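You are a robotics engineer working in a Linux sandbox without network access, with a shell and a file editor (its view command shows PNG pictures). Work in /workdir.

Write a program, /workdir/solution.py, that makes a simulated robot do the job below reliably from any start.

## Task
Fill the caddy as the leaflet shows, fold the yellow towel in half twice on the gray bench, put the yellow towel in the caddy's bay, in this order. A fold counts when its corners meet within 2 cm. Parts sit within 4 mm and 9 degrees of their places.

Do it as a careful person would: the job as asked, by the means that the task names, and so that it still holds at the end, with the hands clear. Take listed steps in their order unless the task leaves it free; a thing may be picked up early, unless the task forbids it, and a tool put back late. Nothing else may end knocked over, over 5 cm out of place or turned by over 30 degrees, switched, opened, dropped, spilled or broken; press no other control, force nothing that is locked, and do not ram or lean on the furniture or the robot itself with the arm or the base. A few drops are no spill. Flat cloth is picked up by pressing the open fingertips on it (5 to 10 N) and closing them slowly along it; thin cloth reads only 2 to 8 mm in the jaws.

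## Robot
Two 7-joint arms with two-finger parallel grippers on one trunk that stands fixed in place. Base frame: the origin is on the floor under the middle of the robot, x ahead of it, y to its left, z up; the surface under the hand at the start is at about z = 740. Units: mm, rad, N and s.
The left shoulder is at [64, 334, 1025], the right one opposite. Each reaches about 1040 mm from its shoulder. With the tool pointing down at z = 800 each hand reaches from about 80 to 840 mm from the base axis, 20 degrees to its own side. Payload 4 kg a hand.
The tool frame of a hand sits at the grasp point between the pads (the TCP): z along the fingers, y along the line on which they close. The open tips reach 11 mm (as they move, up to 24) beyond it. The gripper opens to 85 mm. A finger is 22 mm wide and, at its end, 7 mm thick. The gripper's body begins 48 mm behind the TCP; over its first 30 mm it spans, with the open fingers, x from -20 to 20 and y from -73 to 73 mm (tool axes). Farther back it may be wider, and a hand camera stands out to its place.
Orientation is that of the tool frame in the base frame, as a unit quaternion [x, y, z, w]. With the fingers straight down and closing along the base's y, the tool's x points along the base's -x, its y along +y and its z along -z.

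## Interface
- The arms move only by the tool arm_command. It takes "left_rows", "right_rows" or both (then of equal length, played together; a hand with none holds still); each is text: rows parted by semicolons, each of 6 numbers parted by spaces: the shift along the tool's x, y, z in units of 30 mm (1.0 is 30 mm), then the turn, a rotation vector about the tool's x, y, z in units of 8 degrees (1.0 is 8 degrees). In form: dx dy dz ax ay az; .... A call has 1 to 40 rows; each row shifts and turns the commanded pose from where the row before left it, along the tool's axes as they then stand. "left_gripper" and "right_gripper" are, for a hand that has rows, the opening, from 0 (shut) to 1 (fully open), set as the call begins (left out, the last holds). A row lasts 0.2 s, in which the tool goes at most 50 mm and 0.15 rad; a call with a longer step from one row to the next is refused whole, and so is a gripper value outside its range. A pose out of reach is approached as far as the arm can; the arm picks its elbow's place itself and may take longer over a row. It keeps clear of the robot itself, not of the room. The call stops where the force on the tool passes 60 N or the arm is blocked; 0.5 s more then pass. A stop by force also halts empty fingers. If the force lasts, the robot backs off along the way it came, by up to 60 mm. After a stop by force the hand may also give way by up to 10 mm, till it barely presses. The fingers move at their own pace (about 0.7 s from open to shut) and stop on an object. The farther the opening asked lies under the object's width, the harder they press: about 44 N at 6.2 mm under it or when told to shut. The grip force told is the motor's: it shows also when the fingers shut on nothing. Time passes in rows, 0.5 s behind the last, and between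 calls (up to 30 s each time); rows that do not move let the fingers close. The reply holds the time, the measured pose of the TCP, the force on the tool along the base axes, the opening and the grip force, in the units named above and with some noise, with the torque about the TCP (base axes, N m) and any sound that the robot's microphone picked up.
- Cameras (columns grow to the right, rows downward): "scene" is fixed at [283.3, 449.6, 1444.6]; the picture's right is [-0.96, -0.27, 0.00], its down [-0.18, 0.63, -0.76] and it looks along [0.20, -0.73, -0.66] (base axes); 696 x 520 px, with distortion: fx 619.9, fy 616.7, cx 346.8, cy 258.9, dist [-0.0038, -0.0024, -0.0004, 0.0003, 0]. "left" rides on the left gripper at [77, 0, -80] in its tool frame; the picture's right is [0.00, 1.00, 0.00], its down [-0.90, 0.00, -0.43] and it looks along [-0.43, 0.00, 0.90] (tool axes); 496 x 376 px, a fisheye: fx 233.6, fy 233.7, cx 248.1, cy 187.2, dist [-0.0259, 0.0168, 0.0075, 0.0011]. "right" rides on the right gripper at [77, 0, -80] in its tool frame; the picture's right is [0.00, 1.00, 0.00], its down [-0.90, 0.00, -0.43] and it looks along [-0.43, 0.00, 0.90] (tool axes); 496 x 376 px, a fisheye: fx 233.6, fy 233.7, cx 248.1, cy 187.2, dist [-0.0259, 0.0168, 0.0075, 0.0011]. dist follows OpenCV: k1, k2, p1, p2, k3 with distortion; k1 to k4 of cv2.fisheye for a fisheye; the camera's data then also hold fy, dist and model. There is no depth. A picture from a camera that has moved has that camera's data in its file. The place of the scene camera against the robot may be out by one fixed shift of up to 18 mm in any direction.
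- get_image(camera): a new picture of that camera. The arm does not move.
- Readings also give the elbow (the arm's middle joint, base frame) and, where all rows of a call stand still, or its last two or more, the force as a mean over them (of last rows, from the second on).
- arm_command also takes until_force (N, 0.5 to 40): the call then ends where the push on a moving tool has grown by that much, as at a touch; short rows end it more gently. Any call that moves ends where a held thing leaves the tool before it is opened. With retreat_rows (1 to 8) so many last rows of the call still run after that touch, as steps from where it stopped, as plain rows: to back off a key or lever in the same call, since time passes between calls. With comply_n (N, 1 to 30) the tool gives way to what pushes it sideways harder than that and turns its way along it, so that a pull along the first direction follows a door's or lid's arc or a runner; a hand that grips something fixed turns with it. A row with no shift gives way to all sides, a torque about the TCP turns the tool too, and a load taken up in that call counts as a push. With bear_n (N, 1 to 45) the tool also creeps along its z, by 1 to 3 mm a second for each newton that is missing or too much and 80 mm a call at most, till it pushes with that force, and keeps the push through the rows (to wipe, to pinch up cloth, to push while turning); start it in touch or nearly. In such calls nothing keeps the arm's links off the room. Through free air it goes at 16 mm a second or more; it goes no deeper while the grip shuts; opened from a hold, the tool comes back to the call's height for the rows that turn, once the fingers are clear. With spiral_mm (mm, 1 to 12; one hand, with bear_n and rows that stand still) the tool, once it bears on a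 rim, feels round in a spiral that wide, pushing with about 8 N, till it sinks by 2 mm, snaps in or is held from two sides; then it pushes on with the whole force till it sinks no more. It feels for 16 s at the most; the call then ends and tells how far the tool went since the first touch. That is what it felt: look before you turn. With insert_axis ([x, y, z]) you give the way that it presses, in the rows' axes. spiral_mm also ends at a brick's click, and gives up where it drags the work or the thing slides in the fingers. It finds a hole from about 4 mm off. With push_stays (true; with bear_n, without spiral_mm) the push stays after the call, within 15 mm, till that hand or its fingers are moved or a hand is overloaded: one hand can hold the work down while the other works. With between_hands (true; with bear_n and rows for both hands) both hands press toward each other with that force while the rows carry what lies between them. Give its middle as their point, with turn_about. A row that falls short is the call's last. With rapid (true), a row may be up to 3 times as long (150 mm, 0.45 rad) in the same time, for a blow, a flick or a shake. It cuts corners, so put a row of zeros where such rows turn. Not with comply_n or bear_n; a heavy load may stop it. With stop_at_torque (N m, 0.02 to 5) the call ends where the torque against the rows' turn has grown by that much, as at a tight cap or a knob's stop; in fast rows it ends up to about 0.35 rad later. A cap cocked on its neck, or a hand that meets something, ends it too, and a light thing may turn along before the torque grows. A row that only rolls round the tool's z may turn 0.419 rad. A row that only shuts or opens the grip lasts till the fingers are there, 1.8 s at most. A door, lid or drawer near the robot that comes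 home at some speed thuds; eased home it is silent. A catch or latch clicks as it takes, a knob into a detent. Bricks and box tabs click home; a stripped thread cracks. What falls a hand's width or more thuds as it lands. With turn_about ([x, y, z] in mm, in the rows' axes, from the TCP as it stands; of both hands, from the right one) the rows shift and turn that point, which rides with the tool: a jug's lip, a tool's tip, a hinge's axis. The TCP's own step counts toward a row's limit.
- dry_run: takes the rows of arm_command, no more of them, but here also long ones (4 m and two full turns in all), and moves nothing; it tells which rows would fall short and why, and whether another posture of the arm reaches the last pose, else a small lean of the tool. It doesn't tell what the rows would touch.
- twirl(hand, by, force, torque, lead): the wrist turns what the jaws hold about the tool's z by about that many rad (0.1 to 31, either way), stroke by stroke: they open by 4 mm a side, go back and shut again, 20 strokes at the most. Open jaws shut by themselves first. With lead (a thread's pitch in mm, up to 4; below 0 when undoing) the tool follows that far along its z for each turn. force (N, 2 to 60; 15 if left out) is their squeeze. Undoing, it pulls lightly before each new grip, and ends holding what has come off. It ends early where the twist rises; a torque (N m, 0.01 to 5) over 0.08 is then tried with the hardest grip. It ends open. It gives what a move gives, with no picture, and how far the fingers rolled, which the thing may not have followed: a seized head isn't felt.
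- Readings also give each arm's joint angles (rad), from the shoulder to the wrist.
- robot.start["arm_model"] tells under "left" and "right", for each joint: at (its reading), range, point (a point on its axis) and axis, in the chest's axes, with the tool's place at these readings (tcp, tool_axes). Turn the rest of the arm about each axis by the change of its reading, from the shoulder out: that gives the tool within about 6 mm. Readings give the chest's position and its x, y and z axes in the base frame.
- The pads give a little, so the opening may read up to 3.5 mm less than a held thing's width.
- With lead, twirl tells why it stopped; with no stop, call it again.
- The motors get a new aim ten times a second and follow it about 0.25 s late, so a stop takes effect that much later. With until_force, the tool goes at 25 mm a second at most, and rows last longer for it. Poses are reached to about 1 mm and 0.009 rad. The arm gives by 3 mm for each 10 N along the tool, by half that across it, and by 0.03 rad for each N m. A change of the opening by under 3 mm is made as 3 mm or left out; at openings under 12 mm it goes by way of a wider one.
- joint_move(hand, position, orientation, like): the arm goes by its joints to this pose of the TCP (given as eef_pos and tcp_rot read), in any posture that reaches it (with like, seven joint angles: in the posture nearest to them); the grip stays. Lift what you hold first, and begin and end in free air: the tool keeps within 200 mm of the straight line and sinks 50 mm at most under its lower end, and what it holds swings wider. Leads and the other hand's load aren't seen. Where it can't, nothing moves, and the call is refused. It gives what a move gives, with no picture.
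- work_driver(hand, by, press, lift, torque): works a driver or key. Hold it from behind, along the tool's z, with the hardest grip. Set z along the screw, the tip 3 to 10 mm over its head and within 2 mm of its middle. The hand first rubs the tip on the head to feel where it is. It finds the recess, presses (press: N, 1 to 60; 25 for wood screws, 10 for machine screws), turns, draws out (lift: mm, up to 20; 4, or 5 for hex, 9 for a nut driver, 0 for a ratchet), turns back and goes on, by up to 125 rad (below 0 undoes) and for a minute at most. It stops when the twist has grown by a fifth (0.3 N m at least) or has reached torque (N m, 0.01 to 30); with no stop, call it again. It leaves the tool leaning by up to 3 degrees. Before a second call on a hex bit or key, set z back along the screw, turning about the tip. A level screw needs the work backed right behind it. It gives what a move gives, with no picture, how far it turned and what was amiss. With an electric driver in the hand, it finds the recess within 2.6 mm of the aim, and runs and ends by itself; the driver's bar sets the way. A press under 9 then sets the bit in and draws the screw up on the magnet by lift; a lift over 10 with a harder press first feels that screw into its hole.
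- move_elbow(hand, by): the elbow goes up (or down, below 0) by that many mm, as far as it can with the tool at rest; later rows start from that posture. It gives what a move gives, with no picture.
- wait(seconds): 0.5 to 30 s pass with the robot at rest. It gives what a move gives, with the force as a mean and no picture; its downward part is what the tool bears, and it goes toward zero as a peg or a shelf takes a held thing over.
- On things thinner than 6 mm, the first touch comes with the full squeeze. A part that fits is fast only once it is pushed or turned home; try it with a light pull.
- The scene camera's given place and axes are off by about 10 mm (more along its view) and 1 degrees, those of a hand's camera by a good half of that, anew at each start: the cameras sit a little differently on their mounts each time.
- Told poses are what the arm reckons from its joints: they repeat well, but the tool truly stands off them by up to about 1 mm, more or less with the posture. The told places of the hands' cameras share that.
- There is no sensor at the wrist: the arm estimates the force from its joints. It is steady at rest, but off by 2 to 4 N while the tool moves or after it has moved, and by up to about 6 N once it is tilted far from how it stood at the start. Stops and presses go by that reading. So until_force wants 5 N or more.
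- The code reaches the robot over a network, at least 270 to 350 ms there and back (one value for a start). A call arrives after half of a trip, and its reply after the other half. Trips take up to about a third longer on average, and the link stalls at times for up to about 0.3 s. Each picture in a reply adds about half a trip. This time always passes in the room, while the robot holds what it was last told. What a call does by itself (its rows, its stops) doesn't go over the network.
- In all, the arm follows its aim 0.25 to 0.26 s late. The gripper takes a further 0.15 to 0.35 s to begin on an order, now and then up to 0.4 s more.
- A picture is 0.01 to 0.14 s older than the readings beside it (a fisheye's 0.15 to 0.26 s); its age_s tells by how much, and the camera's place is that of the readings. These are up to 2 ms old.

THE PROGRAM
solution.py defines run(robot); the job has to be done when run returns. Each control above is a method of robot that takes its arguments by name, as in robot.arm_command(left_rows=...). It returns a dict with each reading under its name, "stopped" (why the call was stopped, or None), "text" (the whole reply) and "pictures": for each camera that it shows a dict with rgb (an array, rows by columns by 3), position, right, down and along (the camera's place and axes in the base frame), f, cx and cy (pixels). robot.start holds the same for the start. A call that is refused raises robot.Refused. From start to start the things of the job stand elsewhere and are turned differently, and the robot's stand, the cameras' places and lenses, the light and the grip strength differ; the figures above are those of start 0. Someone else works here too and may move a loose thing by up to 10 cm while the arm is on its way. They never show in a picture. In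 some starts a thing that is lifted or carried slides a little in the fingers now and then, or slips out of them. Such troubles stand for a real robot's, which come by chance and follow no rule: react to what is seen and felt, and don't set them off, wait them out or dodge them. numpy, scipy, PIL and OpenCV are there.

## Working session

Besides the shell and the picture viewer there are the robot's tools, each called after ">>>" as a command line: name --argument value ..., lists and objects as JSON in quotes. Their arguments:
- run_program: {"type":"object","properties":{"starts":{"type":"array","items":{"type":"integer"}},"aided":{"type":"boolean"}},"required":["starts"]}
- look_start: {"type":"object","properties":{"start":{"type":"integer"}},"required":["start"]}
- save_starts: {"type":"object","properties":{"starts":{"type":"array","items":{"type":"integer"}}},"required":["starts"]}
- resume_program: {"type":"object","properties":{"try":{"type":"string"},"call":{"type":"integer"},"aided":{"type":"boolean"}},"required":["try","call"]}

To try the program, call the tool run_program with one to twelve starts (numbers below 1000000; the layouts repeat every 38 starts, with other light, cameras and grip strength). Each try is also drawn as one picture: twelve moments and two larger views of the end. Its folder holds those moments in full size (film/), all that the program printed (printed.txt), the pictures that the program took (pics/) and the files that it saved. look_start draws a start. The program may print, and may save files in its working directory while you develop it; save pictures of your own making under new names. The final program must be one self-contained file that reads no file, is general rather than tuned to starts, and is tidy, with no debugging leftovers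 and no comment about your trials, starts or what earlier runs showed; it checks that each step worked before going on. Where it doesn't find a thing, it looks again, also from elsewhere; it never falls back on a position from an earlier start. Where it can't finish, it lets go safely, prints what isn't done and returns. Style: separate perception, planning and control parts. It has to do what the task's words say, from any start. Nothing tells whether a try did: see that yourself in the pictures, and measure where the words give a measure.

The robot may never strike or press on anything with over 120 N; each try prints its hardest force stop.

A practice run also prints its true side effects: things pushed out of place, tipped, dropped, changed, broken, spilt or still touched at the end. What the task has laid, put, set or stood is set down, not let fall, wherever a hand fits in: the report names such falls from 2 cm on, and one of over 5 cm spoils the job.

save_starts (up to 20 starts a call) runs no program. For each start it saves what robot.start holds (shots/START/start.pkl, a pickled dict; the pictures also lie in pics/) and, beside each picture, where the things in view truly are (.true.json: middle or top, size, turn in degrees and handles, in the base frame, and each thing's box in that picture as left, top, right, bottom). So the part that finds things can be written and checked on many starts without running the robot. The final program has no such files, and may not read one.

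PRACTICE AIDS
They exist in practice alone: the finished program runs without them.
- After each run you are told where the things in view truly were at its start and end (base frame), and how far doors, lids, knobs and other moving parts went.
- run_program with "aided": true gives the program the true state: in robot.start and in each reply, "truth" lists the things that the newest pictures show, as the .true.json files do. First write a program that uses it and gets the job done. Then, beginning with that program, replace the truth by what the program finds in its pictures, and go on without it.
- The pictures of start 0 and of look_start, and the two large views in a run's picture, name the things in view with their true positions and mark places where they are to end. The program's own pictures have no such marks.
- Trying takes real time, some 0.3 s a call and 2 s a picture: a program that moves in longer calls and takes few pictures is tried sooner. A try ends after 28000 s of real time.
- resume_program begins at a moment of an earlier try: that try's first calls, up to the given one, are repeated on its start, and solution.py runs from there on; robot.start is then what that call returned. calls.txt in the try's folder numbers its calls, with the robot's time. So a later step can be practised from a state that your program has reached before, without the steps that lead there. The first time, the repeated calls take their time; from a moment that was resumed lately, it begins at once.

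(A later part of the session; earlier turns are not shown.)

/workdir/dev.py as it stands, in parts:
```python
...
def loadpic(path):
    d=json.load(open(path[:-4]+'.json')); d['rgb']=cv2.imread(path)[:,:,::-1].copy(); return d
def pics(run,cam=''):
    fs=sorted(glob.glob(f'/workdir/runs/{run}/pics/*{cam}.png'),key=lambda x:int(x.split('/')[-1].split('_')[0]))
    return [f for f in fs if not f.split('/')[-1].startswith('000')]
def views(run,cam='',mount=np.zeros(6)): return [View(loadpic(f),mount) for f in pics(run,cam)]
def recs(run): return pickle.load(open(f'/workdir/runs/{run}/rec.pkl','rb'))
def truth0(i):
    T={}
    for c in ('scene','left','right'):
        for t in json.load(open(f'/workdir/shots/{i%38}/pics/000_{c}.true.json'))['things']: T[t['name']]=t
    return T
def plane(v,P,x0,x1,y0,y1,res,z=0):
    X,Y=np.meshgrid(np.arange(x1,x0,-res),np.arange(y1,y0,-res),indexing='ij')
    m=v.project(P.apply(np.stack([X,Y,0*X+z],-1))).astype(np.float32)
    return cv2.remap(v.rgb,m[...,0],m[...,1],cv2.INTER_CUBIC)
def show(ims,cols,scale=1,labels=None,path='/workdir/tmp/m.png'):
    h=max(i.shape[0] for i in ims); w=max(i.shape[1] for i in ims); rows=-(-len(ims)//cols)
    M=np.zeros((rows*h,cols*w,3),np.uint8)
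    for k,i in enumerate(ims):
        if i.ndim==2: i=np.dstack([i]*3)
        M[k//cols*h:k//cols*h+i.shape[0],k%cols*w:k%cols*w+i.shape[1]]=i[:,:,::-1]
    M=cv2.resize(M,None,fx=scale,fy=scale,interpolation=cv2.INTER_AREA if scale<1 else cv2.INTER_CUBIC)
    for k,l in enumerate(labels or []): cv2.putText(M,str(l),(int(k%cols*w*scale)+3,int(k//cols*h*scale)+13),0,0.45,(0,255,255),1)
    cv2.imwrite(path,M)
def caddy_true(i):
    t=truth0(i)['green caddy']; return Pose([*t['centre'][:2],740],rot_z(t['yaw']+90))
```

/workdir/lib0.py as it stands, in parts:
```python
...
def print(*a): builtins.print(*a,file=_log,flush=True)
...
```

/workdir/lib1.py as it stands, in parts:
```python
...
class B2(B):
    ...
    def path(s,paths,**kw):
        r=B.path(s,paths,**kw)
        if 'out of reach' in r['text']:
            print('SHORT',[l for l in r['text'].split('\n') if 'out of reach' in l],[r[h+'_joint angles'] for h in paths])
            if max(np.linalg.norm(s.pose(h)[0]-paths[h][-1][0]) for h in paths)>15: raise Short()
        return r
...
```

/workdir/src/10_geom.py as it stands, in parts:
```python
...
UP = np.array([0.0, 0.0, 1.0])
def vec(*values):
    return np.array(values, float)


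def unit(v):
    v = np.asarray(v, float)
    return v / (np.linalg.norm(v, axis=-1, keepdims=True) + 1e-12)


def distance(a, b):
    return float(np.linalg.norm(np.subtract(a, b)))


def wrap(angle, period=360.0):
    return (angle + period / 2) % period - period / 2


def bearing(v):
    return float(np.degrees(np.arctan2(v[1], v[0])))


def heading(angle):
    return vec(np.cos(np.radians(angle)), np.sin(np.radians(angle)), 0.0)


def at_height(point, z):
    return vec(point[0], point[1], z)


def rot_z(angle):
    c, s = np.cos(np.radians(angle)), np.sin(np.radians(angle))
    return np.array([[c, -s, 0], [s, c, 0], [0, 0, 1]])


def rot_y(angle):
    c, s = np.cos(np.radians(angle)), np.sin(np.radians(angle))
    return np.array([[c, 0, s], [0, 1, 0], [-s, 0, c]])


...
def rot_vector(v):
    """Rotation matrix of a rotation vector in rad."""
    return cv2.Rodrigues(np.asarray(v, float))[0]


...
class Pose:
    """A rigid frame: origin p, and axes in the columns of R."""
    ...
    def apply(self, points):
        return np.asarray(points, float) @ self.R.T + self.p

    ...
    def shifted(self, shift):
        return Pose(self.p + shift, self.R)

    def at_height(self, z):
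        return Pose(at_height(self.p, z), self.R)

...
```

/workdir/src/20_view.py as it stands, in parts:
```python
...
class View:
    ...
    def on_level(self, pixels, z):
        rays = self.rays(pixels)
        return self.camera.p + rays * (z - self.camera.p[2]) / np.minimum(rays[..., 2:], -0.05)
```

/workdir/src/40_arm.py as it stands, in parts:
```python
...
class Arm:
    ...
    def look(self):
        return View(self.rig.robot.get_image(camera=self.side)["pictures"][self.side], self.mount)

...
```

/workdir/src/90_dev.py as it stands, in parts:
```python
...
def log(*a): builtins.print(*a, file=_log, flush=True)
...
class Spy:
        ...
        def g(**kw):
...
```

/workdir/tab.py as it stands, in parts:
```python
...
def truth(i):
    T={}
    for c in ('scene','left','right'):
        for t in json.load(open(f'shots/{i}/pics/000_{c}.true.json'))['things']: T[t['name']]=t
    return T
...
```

View /workdir/tmp/m.png

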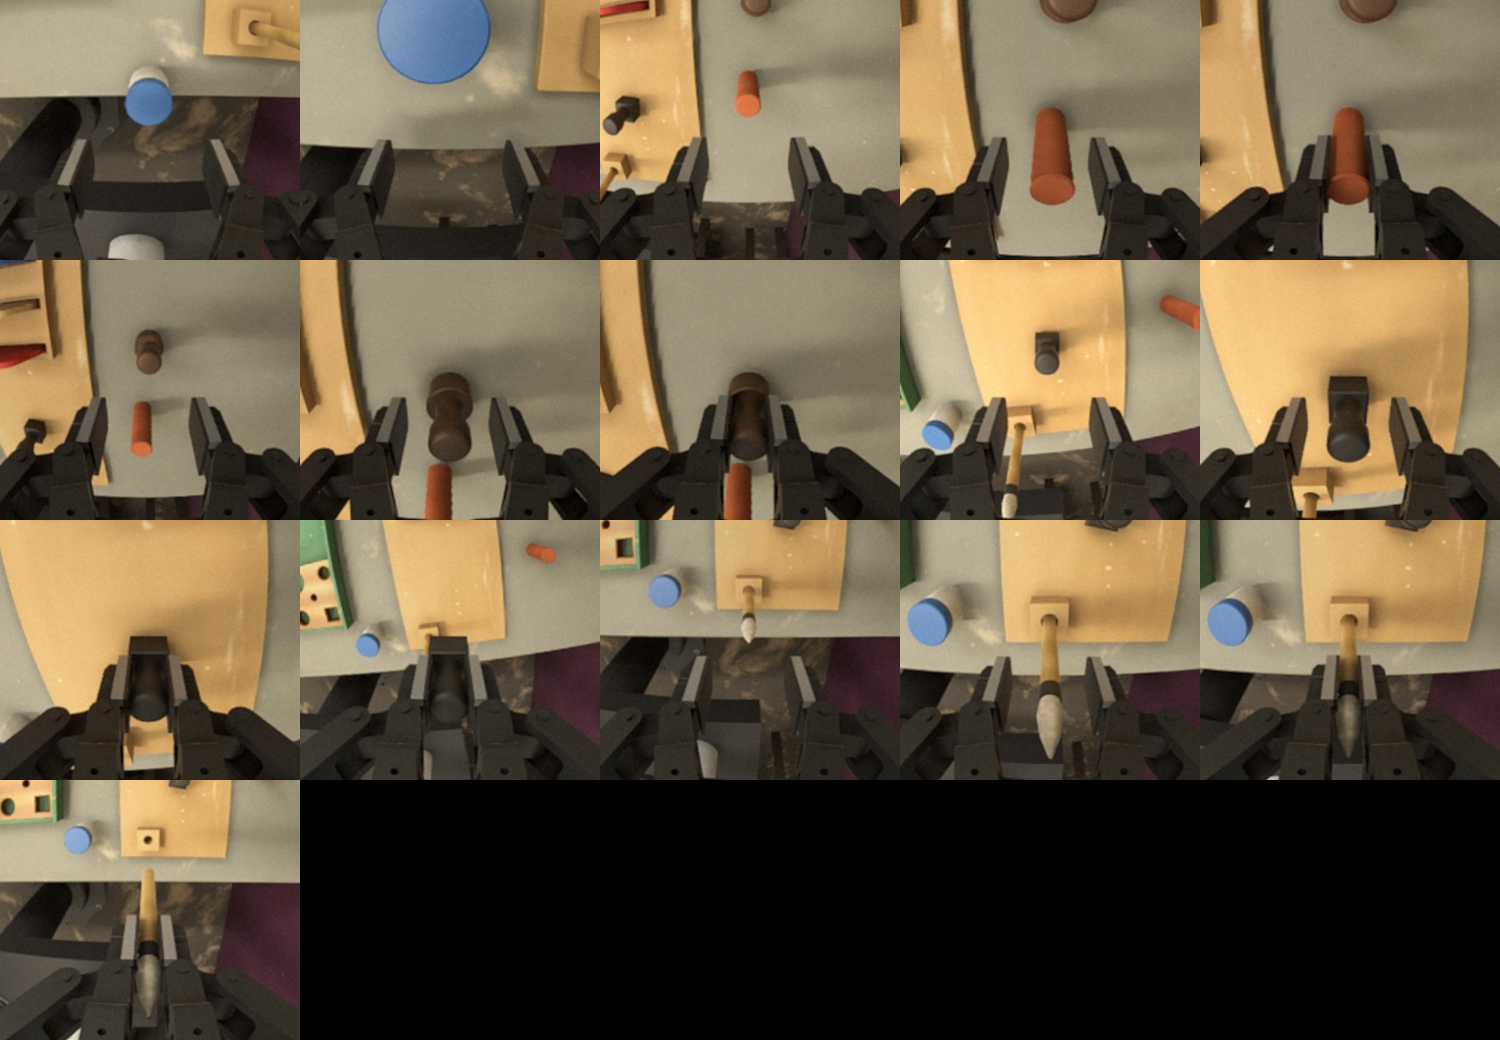

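```bash
cd /workdir; cat > tmp/col.py <<'E'
import sys; sys.path.insert(0,'/workdir')
from dev import *
np.set_printoptions(precision=2)
def feat(c): c=np.asarray(c,float)+6; return np.stack([np.log(c[...,0]/c[...,1]),np.log(c[...,2]/c[...,1]),np.log(c.mean(-1))],-1)
for st in (0,2,4,8,9,13,18,21,26,29,30,31):
    vs=views(f'011_start{st}','right')[:10]; T=truth0(st); out=[]
    for v in vs:
        f=feat(cv2.blur(v.rgb,(3,3))[:215]); H,W=f.shape[:2]
        P=v.on_level(np.stack(np.meshgrid(np.arange(W),np.arange(H)),-1),740); b=T.get('gray bench',{'top':[785,-120]})['top']
        m=(abs(P[...,0]-b[0])<370)&(abs(P[...,1]-b[1])<670)&(abs(f[...,0]-0.05)<0.25)&(abs(f[...,1]+0.1)<0.2)&(np.hypot(*(np.indices((H,W))-np.array([187,248])[:,None,None]))<235)
        out.append(np.r_[np.median(f[m],0),m.mean()])
    out=np.array(out); print(st,'rg',out[:,0].min().round(2),out[:,0].max().round(2),'bg',out[:,1].min().round(2),out[:,1].max().round(2),'L',np.exp(out[:,2]).astype(int),'frac',out[:,3].min().round(2))
E
python3 tmp/col.py; python3 - <<'E'
from dev import *
ims=[];L=[]
for i in (0,2,4,8,9,13,18,21,26,29,30,31):
    v=views(f'011_start{i}','right')[10]; t=[t for r in recs(f'011_start{i}') for t in r['truth'] if 'leaflet' in t['name']][-1]
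    P=Pose(t['centre'],rot_z(t['yaw']+90)@rot_y(-54))
    ims.append(plane(v,P,-190,190,-230,230,1.25)); L.append(i)
show(ims,4,1,L)
E
```

```text
0 rg 0.17 0.18 bg -0.18 -0.17 L [135 130 135 142 154 148 138 155 146 163] frac 0.19
2 rg 0.04 0.04 bg -0.12 -0.1 L [150 131 160 153 172 156 152 173 174 184] frac 0.24
4 rg 0.02 0.04 bg -0.12 -0.11 L [194 166 171 191 217 207 225 228 216 209] frac 0.14
8 rg 0.08 0.09 bg -0.14 -0.12 L [182 164 190 211 218 197 190 223 197 215] frac 0.17
9 rg 0.06 0.07 bg -0.14 -0.12 L [152 155 182 173 214 194 177 192 181 185] frac 0.15
13 rg 0.0 0.04 bg -0.15 -0.13 L [143 139 147 178 242 223 214 242 230 213] frac 0.21
18 rg 0.04 0.05 bg -0.11 -0.1 L [167 161 197 205 214 196 184 180 194 221] frac 0.23
21 rg 0.04 0.05 bg -0.1 -0.08 L [152 149 163 158 192 167 180 188 163 170] frac 0.12
26 rg 0.05 0.07 bg -0.18 -0.15 L [144 145 154 154 185 186 179 167 156 167] frac 0.09
29 rg 0.06 0.07 bg -0.16 -0.15 L [171 144 202 180 209 208 208 207 206 208] frac 0.17
30 rg 0.07 0.09 bg -0.16 -0.14 L [172 161 206 192 203 184 195 181 207 205] frac 0.12
31 rg 0.08 0.1 bg -0.2 -0.17 L [155 149 168 171 167 176 159 167 190 161] frac 0.13
```

View /workdir/tmp/m.png

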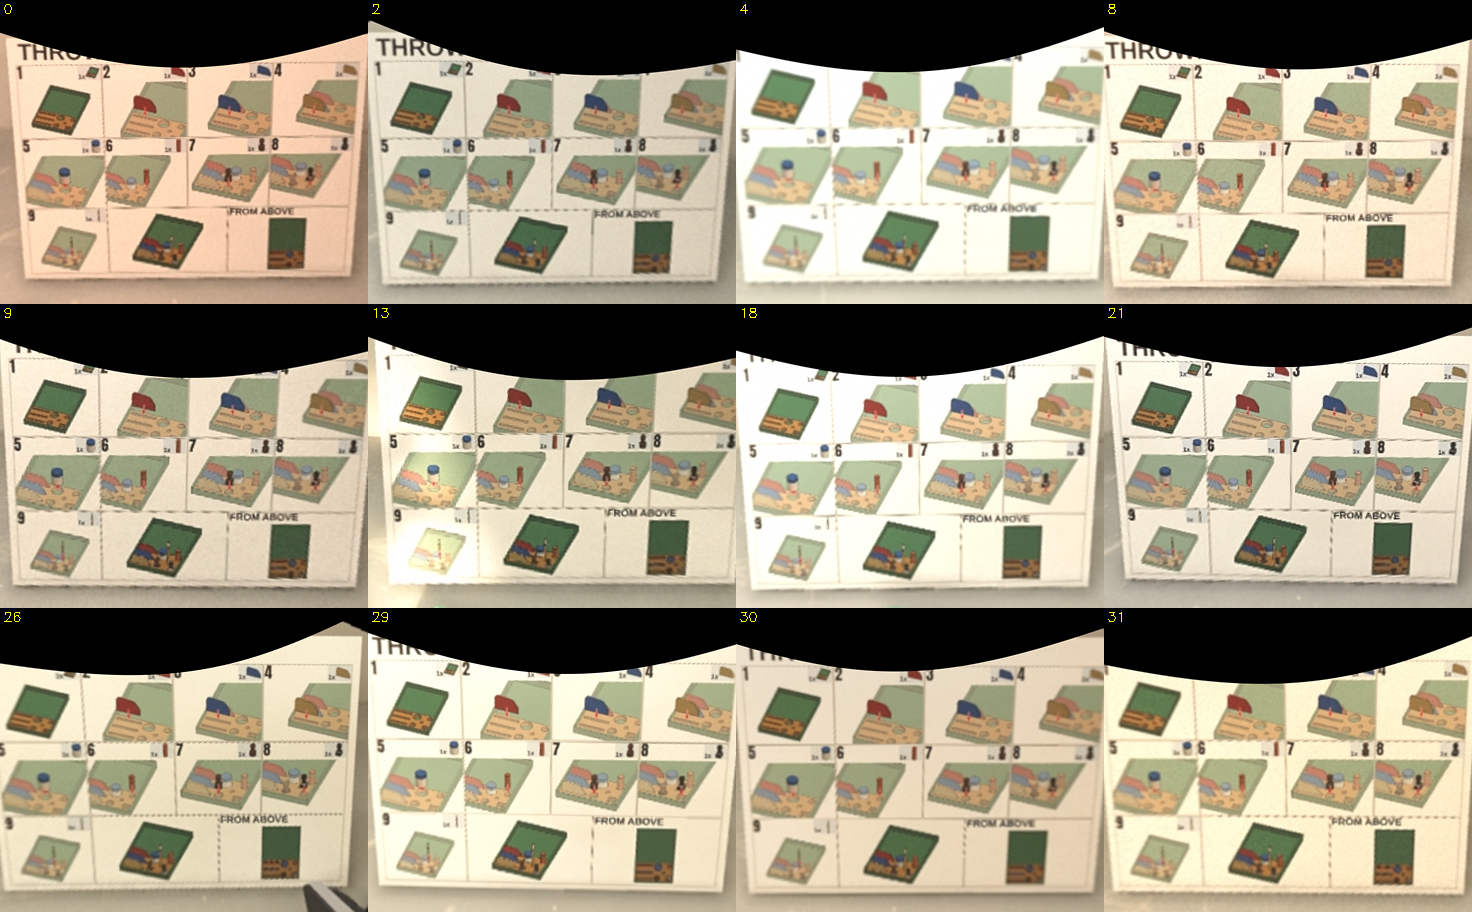

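```bash
cd /workdir; cat > src/15_models.py <<'E'
# ============================================================================
# Models: the shapes of the things and of the hand
# ============================================================================

BENCH_Z = 740.0
BENCH_SIZE = (780.0, 1380.0)

# The caddy's frame stands on the bench in its middle; x points from the insert to the bay.
CADDY_HALF = (156.0, 106.0)
WALL = 6.0
RIM_Z, INSERT_Z, FLOOR_Z = BENCH_Z + 30, BENCH_Z + 20.5, BENCH_Z + 6
INSERT_END = -40.0
BAY_MIDDLE = vec(55, 0, 0)

# The drying board's frame stands on the bench in its middle; x points to the rack of ribs.
BOARD_HALF = (165.0, 80.0)
BOARD_Z, RACK_Z = BENCH_Z + 9, BENCH_Z + 29
RACK = (38.0, 158.0, -50.0, 50.0)
BRUSH_BLOCK = (-150.0, -120.0, 25.0, 55.0)

# The leaflet's frame stands on the bench under its middle; x points away from the reader.
LEAFLET_HALF = (97.0, 210.0)
LEAFLET_HEIGHT = 265.0

FULL_OPENING = 85.0
CAMERA_AT = vec(77, 0, -80)


def turned(*profile):
    """Vertices of a round convex piece from (radius, height) pairs."""
    angles = np.linspace(0, 2 * np.pi, 24, endpoint=False)
    return np.vstack([np.c_[r * np.cos(angles), r * np.sin(angles), np.full(24, z)] for r, z in profile])


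def box_corners(x0, x1, y0, y1, z0, z1):
    return np.array(list(itertools.product((x0, x1), (y0, y1), (z0, z1))), float)


def rib_blade():
    outline = ((-40, 0), (-40, 21), (-28, 39), (-19, 48.5), (-11, 50.5), (28, 54.5), (34, 53.7),
               (38, 51), (40, 46), (40, 21), (40, 0))
    return np.array([(x, y, z) for y, z in outline for x in (-3, 3)], float)


@dataclass(frozen=True, eq=False)
class Part:
    """A part of the kit. Its frame stands in the middle of its foot, turned like the caddy's."""
    name: str
    pieces: tuple      # convex pieces as (vertices, colour)
    hole: tuple        # x, y and the half sizes of its hole in the caddy's frame
    turns: int         # how many ways round it fits its hole; 0 if it is round
    grip_width: float
    grip_span: tuple   # heights between which the pads may hold it
    stand: tuple = ()  # x, y of its stand on the drying board

    @property
    def vertices(self):
        return np.vstack([vertices for vertices, _ in self.pieces])

    @property
    def height(self):
        return float(self.vertices[:, 2].max())

    @property
    def middle(self):
        return vec(0, 0, self.height / 2)

    @property
    def is_blade(self):
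        return self.turns == 1


def rib(colour, slot, stand):
    return Part(f"{colour} rib", ((rib_blade(), colour),), (slot, 50.2, 4, 41), 1, 6, (26, 50), (stand, 0))


def knob(colour):
    return (turned((7.5, 20), (7, 33)), colour), (turned((7, 33), (9.6, 41), (9.6, 48), (8, 52)), colour)


# The leaflet's steps, in its order.
KIT = (
    rib("red", -54.5, 55), rib("blue", -94.3, 141), rib("bamboo", -134.2, 98),
    Part("slip jar", ((turned((18, 0), (18, 40)), "white"), (turned((18.5, 40), (18.5, 50)), "sky")),
         (-64.6, -20.8, 19, 19), 0, 37, (24, 50)),
    Part("texture roller", ((turned((9.8, 0), (9.8, 66)), "orange"),), (-59.7, -82.6, 11, 11), 0, 20, (26, 66)),
    Part("round stamp", ((turned((13, 0), (13, 20)), "brown"), *knob("brown")),
         (-128.5, -16.7, 14, 14), 0, 19.5, (39, 50)),
    Part("square stamp", ((box_corners(-11, 11, -11, 11, 0, 20), "black"), *knob("black")),
         (-128.4, -79.6, 12, 12), 4, 19.5, (39, 50)),
    Part("slip brush", ((turned((5, 0), (5, 103)), "bamboo"), (turned((5.4, 103), (5.4, 112)), "black"),
                        (turned((5, 112), (6, 120), (4, 131), (0.5, 140)), "white")),
         (-95.6, -52.7, 6, 6), 0, 10.5, (70, 112), (-135, 40)),
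)


def fingertip_reach(opening):
    """How far the fingertips stand beyond the TCP."""
    return float(np.sqrt(57.15 ** 2 - (opening / 2 - 5.5) ** 2) - 32.8)


def hand_boxes(opening):
    """The hand as boxes (x0, x1, y0, y1, z0, z1) in the tool frame; the two pads come first."""
    gap, tip = opening / 2, fingertip_reach(opening)
    finger = [(-11, 11, gap, gap + 7, tip - 38, tip),
              (-7.5, 7.5, gap + 7, gap + 13.5, tip - 38, tip - 6),
              (-19, 19, gap, gap + 34, tip - 54, tip - 38),
              (-19, 19, min(gap, 22), min(gap + 54, 73), -100, tip - 54)]
    boxes = [box for x0, x1, y0, y1, z0, z1 in finger
             for box in ((x0, x1, y0, y1, z0, z1), (x0, x1, -y1, -y0, z0, z1))]
    return np.array(boxes + [(-19, 19, -45, 45, -100, -48), (-58, -30, -19, 19, -120, -80),
                             (35, 98, -17, 17, -125, -84), (30, 80, -48, 48, -175, -136),
                             (-36, 36, -38, 38, -260, -98), (-48, 48, -48, 48, -360, -260)], float)


E
cat > src/20_view.py <<'E'
# ============================================================================
# Perception: pictures
# ============================================================================

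# Mean and spread of log(red / green), log(blue / green) and log(brightness), against the bench's.
COLOURS = {
    "bench": ((0.0, 0.0, -0.05), (0.035, 0.04, 0.22)),
    "wood": ((0.22, -0.36, 0.0), (0.08, 0.11, 0.3)),
    "green": ((-0.45, -0.2, -0.45), (0.13, 0.09, 0.4)),
    "yellow": ((0.14, -0.8, -0.2), (0.08, 0.25, 0.35)),
    "red": ((0.95, 0.05, -0.75), (0.2, 0.1, 0.35)),
    "orange": ((0.62, -0.22, -0.4), (0.13, 0.1, 0.3)),
    "blue": ((-0.35, 0.42, -0.6), (0.12, 0.12, 0.4)),
    "sky": ((-0.4, 0.4, -0.2), (0.13, 0.12, 0.3)),
    "bamboo": ((0.14, -0.4, -0.25), (0.06, 0.12, 0.35)),
    "brown": ((0.24, -0.1, -0.95), (0.08, 0.08, 0.3)),
    "black": ((0.0, 0.0, -1.1), (0.07, 0.08, 0.35)),
    "white": ((0.0, 0.0, 0.15), (0.04, 0.06, 0.3)),
}
BACKDROP = ("bench", "wood", "green", "yellow")


class View:
    """A picture of a hand's fisheye camera, with the camera's place corrected by `mount`."""

    def __init__(self, picture, mount, tool, opening):
        self.rgb = np.asarray(picture["rgb"], np.float32)
        self.focal = vec(picture["f"], picture["fy"])
        self.centre = vec(picture["cx"], picture["cy"])
        self.dist = np.array(picture["dist"], float)
        axes = np.array([picture["right"], picture["down"], picture["along"]], float).T
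        self.told = Pose(picture["position"], Rotation.from_matrix(axes).as_matrix())
        self.tool, self.opening = tool, opening
        self._fits, self._tone = {}, None
        self.set_mount(mount)

    def set_mount(self, mount):
        self.camera = self.told @ Pose(mount[:3], rot_vector(np.radians(mount[3:])))
        self._margin, self._clear = (3 if mount.any() else 41), None

    def _stretch(self, angle):
        square, k = angle * angle, self.dist
        return 1 + square * (k[0] + square * (k[1] + square * (k[2] + square * k[3])))

    def project(self, points):
        local = self.camera.local(points)
        off_axis = np.hypot(local[..., 0], local[..., 1]) + 1e-9
        angle = np.minimum(np.arctan2(off_axis, local[..., 2]), 1.5)
        return local[..., :2] * (angle * self._stretch(angle) / off_axis)[..., None] * self.focal + self.centre

    def rays(self, pixels):
        flat = (np.asarray(pixels, float) - self.centre) / self.focal
        radius = angle = np.linalg.norm(flat, axis=-1, keepdims=True) + 1e-9
        for _ in range(6):
            angle = radius / self._stretch(angle)
        return np.concatenate([flat * np.sin(angle) / radius, np.cos(angle)], axis=-1) @ self.camera.R.T

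    def on_level(self, pixels, z):
        rays = self.rays(pixels)
        return self.camera.p + rays * (z - self.camera.p[2]) / np.minimum(rays[..., 2:], -0.05)

    def cover(self, shapes, grow=1):
        """Mask of the picture that convex shapes (each a set of points) take up."""
        mask = np.zeros(self.rgb.shape[:2], np.uint8)
        for points in shapes:
            fill_hull(mask, self.project(points), 1)
        return cv2.dilate(mask, np.ones((grow, grow), np.uint8)) > 0

    @property
    def clear(self):
        """1 where the picture shows the room, 0 on the hand and outside the lens."""
        if self._clear is None:
            rows, columns = np.indices(self.rgb.shape[:2])
            lens = np.hypot(columns - self.centre[0], rows - self.centre[1]) < 1.04 * self.focal[0]
            hand = self.cover([self.tool.apply(box_corners(*box)) for box in hand_boxes(self.opening)[:9]],
                              self._margin)
            self._clear = (lens & ~hand).astype(np.float32)
        return self._clear

    @property
    def tone(self):
        """The picture in the terms of COLOURS."""
        if self._tone is None:
            red, green, blue = cv2.split(cv2.GaussianBlur(self.rgb, (0, 0), 0.7) + 6)
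            light = (red + green + blue) / 3
            tone = np.log(cv2.merge([red / green, blue / green, light]))
            gray = (self.clear > 0) & (light > 80) & (np.maximum(red, green) < 255)
            usual = vec(0.07, -0.13, np.log(170))
            for spread in (0.2, 0.08, 0.05):
                gray &= np.abs(tone[..., :2] - usual[:2]).max(axis=-1) < spread
                if gray.sum() > 200:
                    usual = np.median(tone[gray], axis=0)
            self._tone = tone - usual.astype(np.float32)
        return self._tone

    def fit(self, colour):
        """Log likelihood of each pixel under one colour."""
        if colour not in self._fits:
            mean, spread = (np.array(values, np.float32) for values in COLOURS[colour])
            miss = (((self.tone - mean) / spread) ** 2).sum(axis=-1)
            self._fits[colour] = -4.5 * np.log1p(miss / 6) - np.log(spread).sum()
        return self._fits[colour]

    def evidence(self, colour, rivals):
        """From -1 to 1 for each pixel: does it show this colour rather than a rival? 0 where unseen."""
        best = np.max([self.fit(rival) for rival in rivals if rival != colour], axis=0)
        return np.tanh((self.fit(colour) - np.maximum(best, -1.0)) / 3) * self.clear

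    def sample(self, image, points):
        return sample(image, self.project(points))


def sample(image, pixels):
    """Values of an image at pixels (n, m, 2); 0 outside of it."""
    return cv2.remap(image, np.asarray(pixels, np.float32), None, cv2.INTER_LINEAR)


def fill_hull(image, pixels, value):
    hull = cv2.convexHull(np.asarray(pixels, np.float32))
    cv2.fillConvexPoly(image, np.round(hull * 16).astype(np.int32), value, shift=4)


class Grid:
    """A level raster in some frame; rows run along its x, columns along its y."""

    def __init__(self, x0, x1, y0, y1, step, frame=None):
        self.step, self.origin = step, vec(x0, y0)
        self.frame = frame or Pose(np.zeros(3))
        self.x, self.y = np.meshgrid(np.arange(x0, x1, step), np.arange(y0, y1, step), indexing="ij")

    def points(self, z):
        return self.frame.apply(np.dstack([self.x, self.y, np.full(self.x.shape, z - self.frame.p[2])]))

    def place(self, row, column, z=BENCH_Z):
        return at_height(self.frame.apply(np.r_[self.origin + self.step * vec(row, column), 0]), z)

    def inside(self, x0, x1, y0, y1):
        return (self.x >= x0) & (self.x <= x1) & (self.y >= y0) & (self.y <= y1)

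    def evidence(self, views, colour, z, rivals=BACKDROP):
        """Mean evidence for a colour at height z over the views that see each cell."""
        points, total, weight = self.points(z), 0.0, 1e-3
        for view in views:
            pixels = view.project(points)
            steep = np.clip(unit(view.camera.p - points)[..., 2], 0, 1) ** 3
            total = total + steep * sample(view.evidence(colour, rivals), pixels)
            weight = weight + steep * sample(view.clear, pixels)
        return (total / weight).astype(np.float32)


E
cat > src/22_furniture.py <<'E'
# ============================================================================
# Perception: bench, caddy, drying board and leaflet
# ============================================================================

def room_grid():
    return Grid(100, 1200, -1120, 400, 4.0)


def match_shape(grid, layers, templates, radius, turn=4):
    """Best place and turn of a flat shape in some evidence layers, and its mean evidence there.

    `templates` draws the shape's weights for each layer on a grid in the shape's own frame.
    """
    span = grid.step * np.ceil(radius / grid.step)
    best = (-np.inf, None)
    shapes = [np.float32(t) for t in templates(Grid(-span, span + 1, -span, span + 1, grid.step))]
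    size, total = len(shapes[0]), sum(np.abs(shape).sum() for shape in shapes)
    for yaw in np.arange(-180, 180, turn):
        spin = cv2.getRotationMatrix2D((size // 2, size // 2), float(yaw), 1)
        score = sum(cv2.filter2D(layer, -1, cv2.warpAffine(shape, spin, (size, size)),
                                 borderType=cv2.BORDER_CONSTANT) for layer, shape in zip(layers, shapes))
        row, column = np.unravel_index(score.argmax(), score.shape)
        if score[row, column] / total > best[0]:
            best = (score[row, column] / total, Pose(grid.place(row, column), rot_z(yaw)))
    return best[1], best[0]


def find_caddy(views):
    """The caddy's frame to about a centimetre, or None."""
    def templates(g):
        x, y = CADDY_HALF
        insert = g.inside(WALL - x, INSERT_END, WALL - y, y - WALL)
        ring = g.inside(-x - 20, x + 20, -y - 20, y + 20) & ~g.inside(-x, x, -y, y)
        return 1.0 * g.inside(INSERT_END, x, -y, y) - ring, 1.0 * insert - 0.5 * ring

    grid = room_grid()
    layers = [grid.evidence(views, colour, INSERT_Z - 3) for colour in ("green", "wood")]
    frame, score = match_shape(grid, layers, templates, 220)
    return frame if score > 0.2 else None


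def insert_edges(parts):
    """Points on the insert's border and on the rims of these parts' holes, with normals toward the wood."""
    x, y = CADDY_HALF[0] - WALL, CADDY_HALF[1] - WALL
    points, normals = [], []

    def rectangle(cx, cy, half_x, half_y, sense):
        for axis, side in itertools.product((0, 1), (1, -1)):
            half, normal = vec(half_x, half_y), np.eye(2)[axis] * side
            along = np.eye(2)[1 - axis]
            for s in np.linspace(-1, 1, int(np.clip(half @ along / 3, 3, 14))) * max(half @ along - 4, 1.2):
                points.append(vec(cx, cy) + normal * half + along * s)
                normals.append(normal * sense)

    rectangle((INSERT_END - x) / 2, 0, (INSERT_END + x) / 2, y, -1)
    for part in parts:
        if part.turns:
            rectangle(*part.hole, 1)
            continue
        for angle in range(0, 360, 18):
            normals.append(heading(angle)[:2])
            points.append(vec(*part.hole[:2]) + normals[-1] * part.hole[2])
    level = np.full(len(points), INSERT_Z - BENCH_Z)
    return np.c_[points, level], np.c_[normals, 0 * level]


def peak_offsets(strength, offsets, choice):
    """Where each row of `strength` peaks near its chosen index, to a fraction of a step."""
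    index, rows = np.clip(choice, 1, len(offsets) - 2), np.arange(len(strength))
    before, at, after = (strength[rows, index + k] for k in (-1, 0, 1))
    shift = np.clip((before - after) / np.minimum(2 * (before - 2 * at + after), -1e-6), -1, 1)
    return offsets[index] + shift * (offsets[1] - offsets[0]), at, index == choice


def trace_insert(view, caddy, edges, reach, hidden=None):
    """Pixels where the wood ends across each edge point, which were found, and how many were in sight."""
    points, normals = edges
    offsets = np.arange(-reach, reach + 0.01, 0.25)
    pixels = view.project(caddy.apply(points[:, None] + normals[:, None] * offsets[None, :, None]))
    clear = view.clear if hidden is None else view.clear * ~hidden
    eye = caddy.local(view.camera.p) - points
    on_border = (np.abs(points[:, :2]) > np.subtract(CADDY_HALF, WALL + 0.5)).any(axis=1)
    seen = (sample(clear, pixels).min(axis=1) > 0.99) & ~(on_border & ((eye * normals).sum(axis=1) < 0))
    red = cv2.GaussianBlur(sample(view.rgb[..., 0], pixels), (0, 1), 2.0)
    slope = np.gradient(red, axis=1)
    found, strength, inner = peak_offsets(slope, offsets, (slope * red ** 1.5).argmax(axis=1))
    good = seen & inner & (strength > 1.2)
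    return view.project(caddy.apply(points + normals * found[:, None]))[good], good, int(seen.sum())


def insert_misses(view, caddy, edges, trace):
    pixels, good, _ = trace
    seen_at = caddy.local(view.on_level(pixels, INSERT_Z))
    return ((seen_at - edges[0][good]) * edges[1][good]).sum(axis=1)


def slid(frame, change):
    return frame @ Pose([change[0], change[1], 0], rot_z(change[2]))


def align_insert(view, caddy, parts, reach=30):
    """The caddy's frame as this one view has it, by matching the pattern of these parts' holes."""
    x0, x1, y = WALL - CADDY_HALF[0], INSERT_END, CADDY_HALF[1] - WALL
    plan = Grid(x0 - 5, x1 + 6, -y - 5, y + 6, 1.0)
    wood = plan.inside(x0, x1, -y, y)
    for part in parts:
        dx, dy = np.abs(plan.x - part.hole[0]) / part.hole[2], np.abs(plan.y - part.hole[1]) / part.hole[3]
        wood &= (np.maximum(dx, dy) if part.turns else np.hypot(dx, dy)) > 1
    best = (-1.0, caddy)
    for turn, scale in itertools.product(np.arange(-6, 6.1, 1.5), (0.95, 1.0, 1.05)):
        frame = slid(caddy, (0, 0, turn))
        grid = Grid(x0 - 5 - reach, x1 + 6 + reach, -y - 5 - reach, y + 6 + reach, 1.0, frame)
        level = view.camera.p[2] - scale * (view.camera.p[2] - INSERT_Z)
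        score = cv2.matchTemplate(view.sample(view.rgb[..., 0], grid.points(level)), np.float32(wood),
                                  cv2.TM_CCOEFF_NORMED)
        row, column = np.unravel_index(score.argmax(), score.shape)
        if score[row, column] > best[0]:
            found = slid(frame, (row - reach, column - reach, 0))
            best = (score[row, column], found.shifted((level - INSERT_Z) * UP))
    return best[1]


def calibrate(views, caddy, parts, mount):
    """Fit the camera's mount and the caddy's frame to views of the insert; None if they disagree."""
    edges = insert_edges(parts)
    traces = [trace_insert(view, align_insert(view, caddy, parts), edges, 3.5) for view in views]

    def misses(x):
        for view in views:
            view.set_mount(x[:6])
        frame = slid(caddy, x[6:])
        return np.concatenate([insert_misses(view, frame, edges, trace) for view, trace in zip(views, traces)]
                              + [x[:6] * vec(0.03, 0.03, 0.02, 0.3, 0.3, 0.3)])

    x = np.r_[mount, 0, 0, 0]
    for reach in (2.5, 1.75, 1.75):
        x = least_squares(misses, x, loss="soft_l1", f_scale=0.3).x
        misses(x)
        traces = [trace_insert(view, slid(caddy, x[6:]), edges, reach) for view in views]
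    frame = slid(caddy, x[6:])
    agreement = [np.sum(np.abs(insert_misses(view, frame, edges, trace)) < 0.9) / (trace[2] + 10)
                 for view, trace in zip(views, traces)]
    return (x[:6], frame) if min(agreement) > 0.4 else None


def track_caddy(view, caddy, parts, hidden):
    """The caddy's frame refined in a calibrated view, or None if it isn't where it was."""
    edges, change = insert_edges(parts), np.zeros(3)
    for reach in (4.0, 2.5, 1.75):
        trace = trace_insert(view, slid(caddy, change), edges, reach, hidden)
        change = least_squares(lambda x: np.r_[insert_misses(view, slid(caddy, x), edges, trace), x * vec(0.3, 0.3, 1)],
                               change, loss="soft_l1", f_scale=0.3).x
    agreeing = np.sum(np.abs(insert_misses(view, slid(caddy, change), edges, trace)) < 0.8)
    return slid(caddy, change) if agreeing > max(12, 0.45 * trace[2]) else None


def find_board(views, caddy):
    """The drying board's frame, or None."""
    def templates(g):
        x, y = BOARD_HALF
        board = g.inside(-x, x, -y, y)
        ribs = [g.inside(part.stand[0] - 14, part.stand[0] + 14, -40, 40) for part in KIT[:2]]
        return 1.0 * (board & ~g.inside(*RACK)) - (g.inside(-x - 16, x + 16, -y - 16, y + 16) & ~board), *ribs

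    grid = room_grid()
    beside = np.abs(caddy.local(grid.points(BENCH_Z))[..., :2]) > CADDY_HALF
    layers = [np.where(beside.any(axis=-1), grid.evidence(views, "wood", BOARD_Z), np.float32(-1))]
    layers += [np.maximum(grid.evidence(views, colour, RACK_Z + 15), 0) for colour in ("red", "blue")]
    frame, score = match_shape(grid, layers, templates, 210)
    if score < 0.3:
        return None
    weights = np.float32(templates(Grid(-190, 191, -104, 105, 2.0))[0])
    wood = [(view, view.evidence("wood", BACKDROP)) for view in views]

    def misfit(x):
        points = Grid(-190, 191, -104, 105, 2.0, slid(frame, x)).points(BOARD_Z)
        return -sum((view.sample(image, points) * weights).sum() for view, image in wood)

    return slid(frame, descend(misfit, vec(3, 3, 1.5)))


def descend(cost, steps, evaluations=120):
    """A small change that minimises a cost, searched from zero with these first steps."""
    simplex = np.vstack([np.zeros(len(steps)), np.diag(steps)])
    return minimize(cost, simplex[0], method="Nelder-Mead",
                    options={"initial_simplex": simplex, "maxfev": evaluations, "xatol": 0.1, "fatol": np.inf}).x


def find_bench(views):
    """The bench top as (x0, x1, y0, y1), from its front and right edges."""
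    grid, top = room_grid(), 0.0
    for view in views:
        tone, pixels = view.tone, view.project(grid.points(BENCH_Z))
        lit = np.where((tone[..., 2] > -0.4) & (tone[..., 1] - tone[..., 0] < 0.9), 1, -1)
        top = top + sample(np.float32(lit) * view.clear, pixels)
    top = np.sign(top)

    def rise(profile):
        window = np.r_[np.ones(12), -np.ones(12)]
        return int(np.convolve(profile, window, "same")[12:len(profile) // 2].argmax()) + 12

    corner = grid.place(rise(top[:, 90:230].mean(axis=1)) - 0.5, rise(top[80:170].mean(axis=0)) - 0.5)
    return corner[0], corner[0] + BENCH_SIZE[0], corner[1], corner[1] + BENCH_SIZE[1]


def leaflet_face(up, left):
    """Points on the printed face in the leaflet's frame, from mm up the slope and left of its middle."""
    slope = unit(vec(2 * LEAFLET_HALF[0], 0, LEAFLET_HEIGHT))
    return vec(0, 0, LEAFLET_HEIGHT / 2) + np.multiply.outer(up, slope) + np.multiply.outer(left, vec(0, 1, 0))


def find_leaflet(views, caddy):
    """The leaflet's frame, from the two dark green pictures in its bottom row, or None."""
    pictures = leaflet_face(vec(-102, -100), vec(18, -125))
    grid = room_grid()
    level = BENCH_Z + pictures[0, 2]
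    green = grid.evidence(views, "green", level) > 0.3
    green &= (np.abs(caddy.local(grid.points(BENCH_Z))[..., :2]) > np.add(CADDY_HALF, 25)).any(axis=-1)
    count, _, stats, centres = cv2.connectedComponentsWithStats(np.uint8(green))
    spots = [(grid.place(*centres[i][::-1]), stats[i, 4]) for i in range(1, count) if stats[i, 4] > 15]
    pairs = [(min(size_a, size_b) - 8 * abs(distance(a, b) - distance(*pictures)), a, b)
             for (a, size_a), (b, size_b) in itertools.permutations(spots, 2) if abs(wrap(bearing(a - b) - 90)) < 45]
    if not pairs:
        return None
    score, left, right = max(pairs, key=lambda pair: pair[0])
    turn = rot_z(bearing(left - right) - 90)
    return Pose((left + right) / 2 - turn @ at_height(pictures.mean(axis=0), 0), turn) if score > -100 else None


E
python3 - <<'E'
s=open('/workdir/dev.py').read()
s=s.replace("def views(run,cam='',mount=np.zeros(6)): return [View(loadpic(f),mount) for f in pics(run,cam)]","""def views(run,cam='',mount=np.zeros(6)):
    out=[]
    for f,r in zip(pics(run,cam),[r for r in recs(run) if cam in r['camera']]):
        h=r['camera']; g=r['reading']; v=View(loadpic(f),mount,Pose(g[h+'_eef_pos'],Rotation.from_quat(g[h+'_tcp_rot']).as_matrix()),g[h+'_width']); v.truth={t['name']:t for t in r['truth'] or []}; v.n=r['n']; v.side=h; out.append(v)
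    return out
def u8(a): return np.clip(a,0,255).astype(np.uint8)""")
s=s.replace("return cv2.remap(v.rgb,m[...,0],m[...,1],cv2.INTER_CUBIC)","return u8(cv2.remap(v.rgb,m[...,0],m[...,1],cv2.INTER_CUBIC))").replace("        if i.ndim==2","        i=u8(i)\n        if i.ndim==2")
open('/workdir/dev.py','w').write(s)
s=open('/workdir/src/40_arm.py').read()
s=s.replace('''return View(self.rig.robot.get_image(camera=self.side)["pictures"][self.side], self.mount)''','''picture = self.rig.robot.get_image(camera=self.side)["pictures"][self.side]
        return View(picture, self.mount, self.pose, self.width)''')
open('/workdir/src/40_arm.py','w').write(s)
E
cat > tmp/t_fur.py <<'E'
import sys; sys.path.insert(0,'/workdir')
from dev import *
import time
M={}
for st in (0,2,4,8,9,13,18,21,26,29,30,31):
    vs=views(f'011_start{st}','right'); T={k:t for v in vs for k,t in v.truth.items()}; t0=time.time()
    C=find_caddy(vs[:4]); Ct=caddy_true(st); e=lambda a,b:np.r_[(a.p-b.p)[:2],wrap(a.yaw-b.yaw)]
    t1=time.time()
    full=calibrate(vs[4:10],C,KIT,np.zeros(6)); 
    for v in vs: v.set_mount(np.zeros(6))
    t2=time.time(); r=calibrate([vs[k] for k in (4,5,7,9)],C,KIT,np.zeros(6)); t3=time.time()
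    if r is None or full is None: print(st,'calib fail',full is None,r is None); continue
    M[st]=full[0]
    for v in vs: v.set_mount(r[0])
    B=find_board(vs[:4],r[1]); tb=T['drying board']; Bt=Pose(tb['centre'],rot_z(tb['yaw']+90))
    be=find_bench(vs[:4]); b=T['gray bench']['top']; L=find_leaflet(vs[:4],r[1]); tl=T['throwing kit leaflet']
    print(st,'coarse',e(C,Ct),'fine',e(r[1],Ct),'dm',r[0][:3]-full[0][:3],'board',e(B,Bt),'bench',np.array([be[0]-b[0]+390,be[2]-b[1]+690]),'leaf',L and e(L,Pose(tl['centre'],rot_z(tl['yaw']+90))),'t',np.diff([t0,t1,t2,t3,time.time()]))
pickle.dump(M,open('tmp/mounts.pkl','wb'))
E
python3 tmp/t_fur.py
```

```text
0 coarse [-3. -4. -1.] fine [-0.2  1.4  0.6] dm [-0.  -0.1 -0. ] board [-0.1 -1.5 -0.1] bench [-9. -8.] leaf [-3.7  1.8 -0.4] t [1.1 1.1 0.7 1.5]
2 coarse [-1.  2. -1.] fine [0.5 3.2 1.5] dm [-0.2  0.  -0. ] board [ 2.7 -0.4  0.2] bench [-7. -6.] leaf [-5.4  2.4 -0.7] t [1.1 1.  0.7 1.5]
4 coarse [ 3.  0. -1.] fine [-0.   2.2  0.9] dm [-0.1 -0.  -0.1] board [ 0.  -2.9  0.7] bench [-9. -8.] leaf [-7.2  4.6  0.1] t [1.1 1.  0.7 1.5]
8 coarse [-8.  3. -2.] fine [0.9 0.4 0.7] dm [-0.2 -0.2 -0.2] board [-0.  -2.   0.7] bench [ -9. -10.] leaf None t [1.1 1.1 0.7 1.5]
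9 coarse [ 4. -1. -2.] fine [-0.5  2.7  1.8] dm [-0.1 -0.   0. ] board [ 0.5 -0.6 -0.3] bench [-9. -8.] leaf [-4.   4.2 -1.9] t [1.1 1.1 0.7 1.7]
13 coarse [ 4. -6. -2.] fine [1.3 0.6 0.9] dm [-0.3 -0.  -0.3] board [ 0.4 -2.4  0.3] bench [ -9. -10.] leaf [-6.9  1.4  0.2] t [1.1 1.1 0.8 1.6]
18 coarse [-3.  2.  1.] fine [-0.6  3.3  2.7] dm [-0.2 -0.4 -0.3] board [-1.8 -2.9  0.3] bench [-11. -10.] leaf [-11.7   7.9   3.2] t [1.2 1.1 0.7 1.7]
21 coarse [ 7. -1. -1.] fine [0.2 2.4 1.1] dm [-0. -0.  0.] board [-1.4 -1.5  0.5] bench [-9. -8.] leaf None t [1.2 1.1 0.7 1.6]
26 coarse [2. 5. 2.] fine [-0.2  3.5  2.7] dm [ 0.1 -0.2 -0.1] board [-0.3 -1.2 -0.8] bench [-13.  -8.] leaf [-9.   6.8  1.1] t [1.2 1.1 0.7 1.6]
29 coarse [ 5.  2. -2.] fine [1.4 2.  1.5] dm [ 0.  -0.2 -0.1] board [ 0.9 -1.9  0.4] bench [-11. -12.] leaf [-2.3  0.9 -0.8] t [1.2 1.1 0.7 1.6]
30 coarse [ -2. -10.   0.] fine [-0.2  0.2 -0.2] dm [-0.1 -0.  -0.1] board [-0.3  1.3  0.1] bench [-9. -4.] leaf [-2.7 -0.7 -1.8] t [1.2 1.1 0.8 1.7]
31 coarse [ 1.  4. -2.] fine [-0.3  3.8  1.9] dm [-0.2 -0.  -0.1] board [-0.5 -2.2  1.1] bench [ -9. -12.] leaf [-9.8  4.2  1.4] t [1.2 1.1 0.8 1.7]
```

```bash
cd /workdir; cat > tmp/t2.py <<'E'
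import sys; sys.path.insert(0,'/workdir')
from dev import *
np.set_printoptions(precision=2)
st=26
vs=views(f'011_start{st}','right'); C=find_caddy(vs[:4]); m,C=calibrate(vs[4:10],C,KIT,np.zeros(6)); print(m)
E=insert_edges(KIT); ims=[]
for v in vs[4:10]:
    im=plane(v,C,-165,-25,-115,115,0.5,20.5).copy(); tr=trace_insert(v,C,E,1.75); r=insert_misses(v,C,E,tr)
    for p in E[0]: cv2.circle(im,(int((115-p[1])*2),int((-25-p[0])*2)),1,(0,0,255),-1)
    for p in C.local(v.on_level(tr[0],INSERT_Z)): cv2.circle(im,(int((115-p[1])*2),int((-25-p[0])*2)),1,(255,255,255),-1)
    ims.append(im)
show(ims,3)
E
python3 tmp/t2.py
```

```text
[ 2.61  2.77  1.53 -0.18  0.91 -0.06]
```

View /workdir/tmp/m.png

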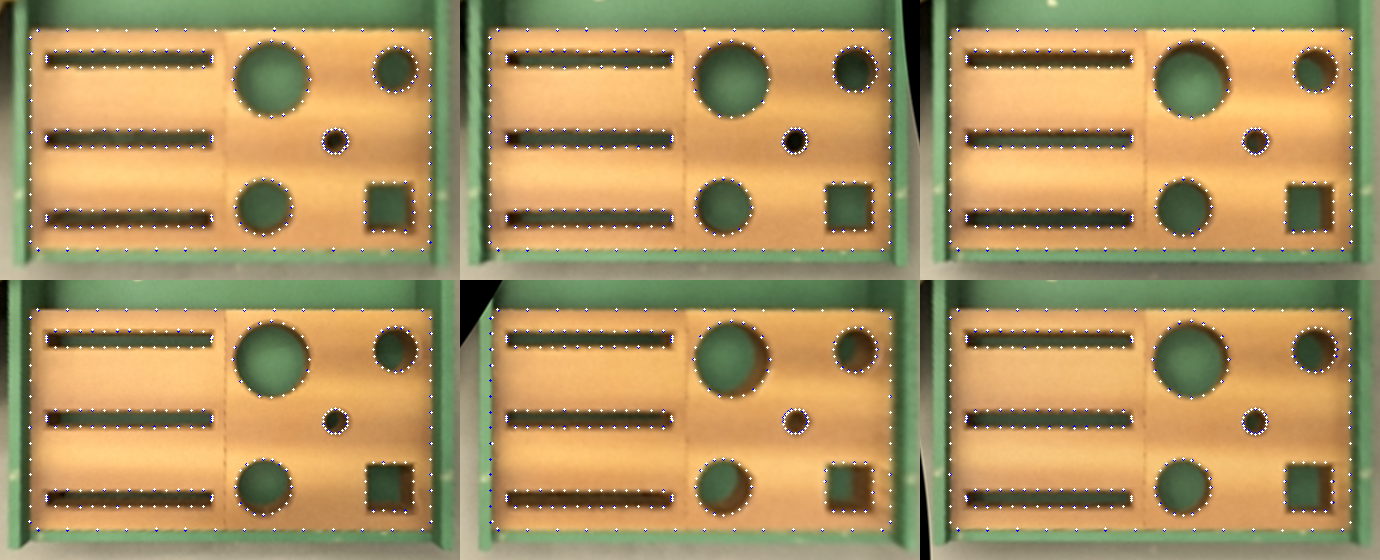

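```bash
cd /workdir; cat > tmp/t2.py <<'E'
import sys; sys.path.insert(0,'/workdir')
from dev import *
np.set_printoptions(precision=2)
e=lambda a,b:np.r_[(a.p-b.p)[:2],wrap(a.yaw-b.yaw)]
for st in (26,18,31):
  vs=views(f'011_start{st}','right'); C0=find_caddy(vs[:4]); Ct=caddy_true(st)
  for sel in ((4,5,6,7,8,9),(4,5,7,9),(3,2,4,5,7,9)):
    for v in vs: v.set_mount(np.zeros(6))
    r=calibrate([vs[k] for k in sel],C0,KIT,np.zeros(6))
    print(st,sel,r and (r[0],e(r[1],Ct), e(r[1]@Pose([-95,0,0]),Ct@Pose([-95,0,0]))))
  print(vs[3].truth['green caddy'], truth0(st)['green caddy']['yaw'])
E
python3 tmp/t2.py
```

```text
26 (4, 5, 6, 7, 8, 9) (array([ 2.61,  2.77,  1.53, -0.18,  0.91, -0.06]), array([-0.7 ,  0.31,  0.83]), array([-0.93, -1.05,  0.83]))
26 (4, 5, 7, 9) (array([ 2.73,  2.58,  1.39, -0.2 ,  1.48, -1.82]), array([-0.16,  3.48,  2.7 ]), array([-0.83, -0.94,  2.7 ]))
26 (3, 2, 4, 5, 7, 9) (array([ 2.83,  3.07,  1.43, -0.13,  0.8 ,  0.09]), array([-0.72,  0.1 ,  0.66]), array([-0.91, -0.98,  0.66]))
{'name': 'green caddy', 'centre': [486.0, -245.0, 755.0], 'size': [212.0, 312.0, 30.0], 'yaw': -100.0, 'tilt': 0, 'foot_top_z': [740.0, 770.0]} -100.0
18 (4, 5, 6, 7, 8, 9) (array([ 3.17, -0.89, -3.72,  0.1 , -0.14,  0.51]), array([-1.24, -1.46, -0.14]), array([-1.2 , -1.23, -0.14]))
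18 (4, 5, 7, 9) (array([ 2.94, -1.3 , -4.05,  0.04,  0.79, -2.19]), array([-0.55,  3.29,  2.72]), array([-1.15, -1.17,  2.72]))
18 (3, 2, 4, 5, 7, 9) (array([ 2.76, -0.57, -4.08,  0.16, -0.04,  0.55]), array([-1.25, -1.46, -0.16]), array([-1.21, -1.2 , -0.16]))
{'name': 'green caddy', 'centre': [623.0, -326.0, 755.0], 'size': [212.0, 312.0, 30.0], 'yaw': -99.0, 'tilt': 0, 'foot_top_z': [740.0, 770.0]} -99.0
31 (4, 5, 6, 7, 8, 9) (array([ 0.68, -2.91, 10.13,  0.33,  0.32, -1.34]), array([0.18, 1.28, 0.5 ]), array([0.33, 0.46, 0.5 ]))
31 (4, 5, 7, 9) (array([ 0.46, -2.95, 10.04,  0.32,  0.8 , -2.7 ]), array([-0.28,  3.79,  1.94]), array([0.33, 0.64, 1.94]))
31 (3, 2, 4, 5, 7, 9) (array([ 1.04, -3.11,  9.78,  0.26, -0.02, -0.67]), array([ 0.44,  0.15, -0.25]), array([ 0.37,  0.55, -0.25]))
{'name': 'green caddy', 'centre': [423.0, -220.0, 755.0], 'size': [212.0, 312.0, 30.0], 'yaw': -80.0, 'tilt': 0, 'foot_top_z': [740.0, 770.0]} -80.0
```

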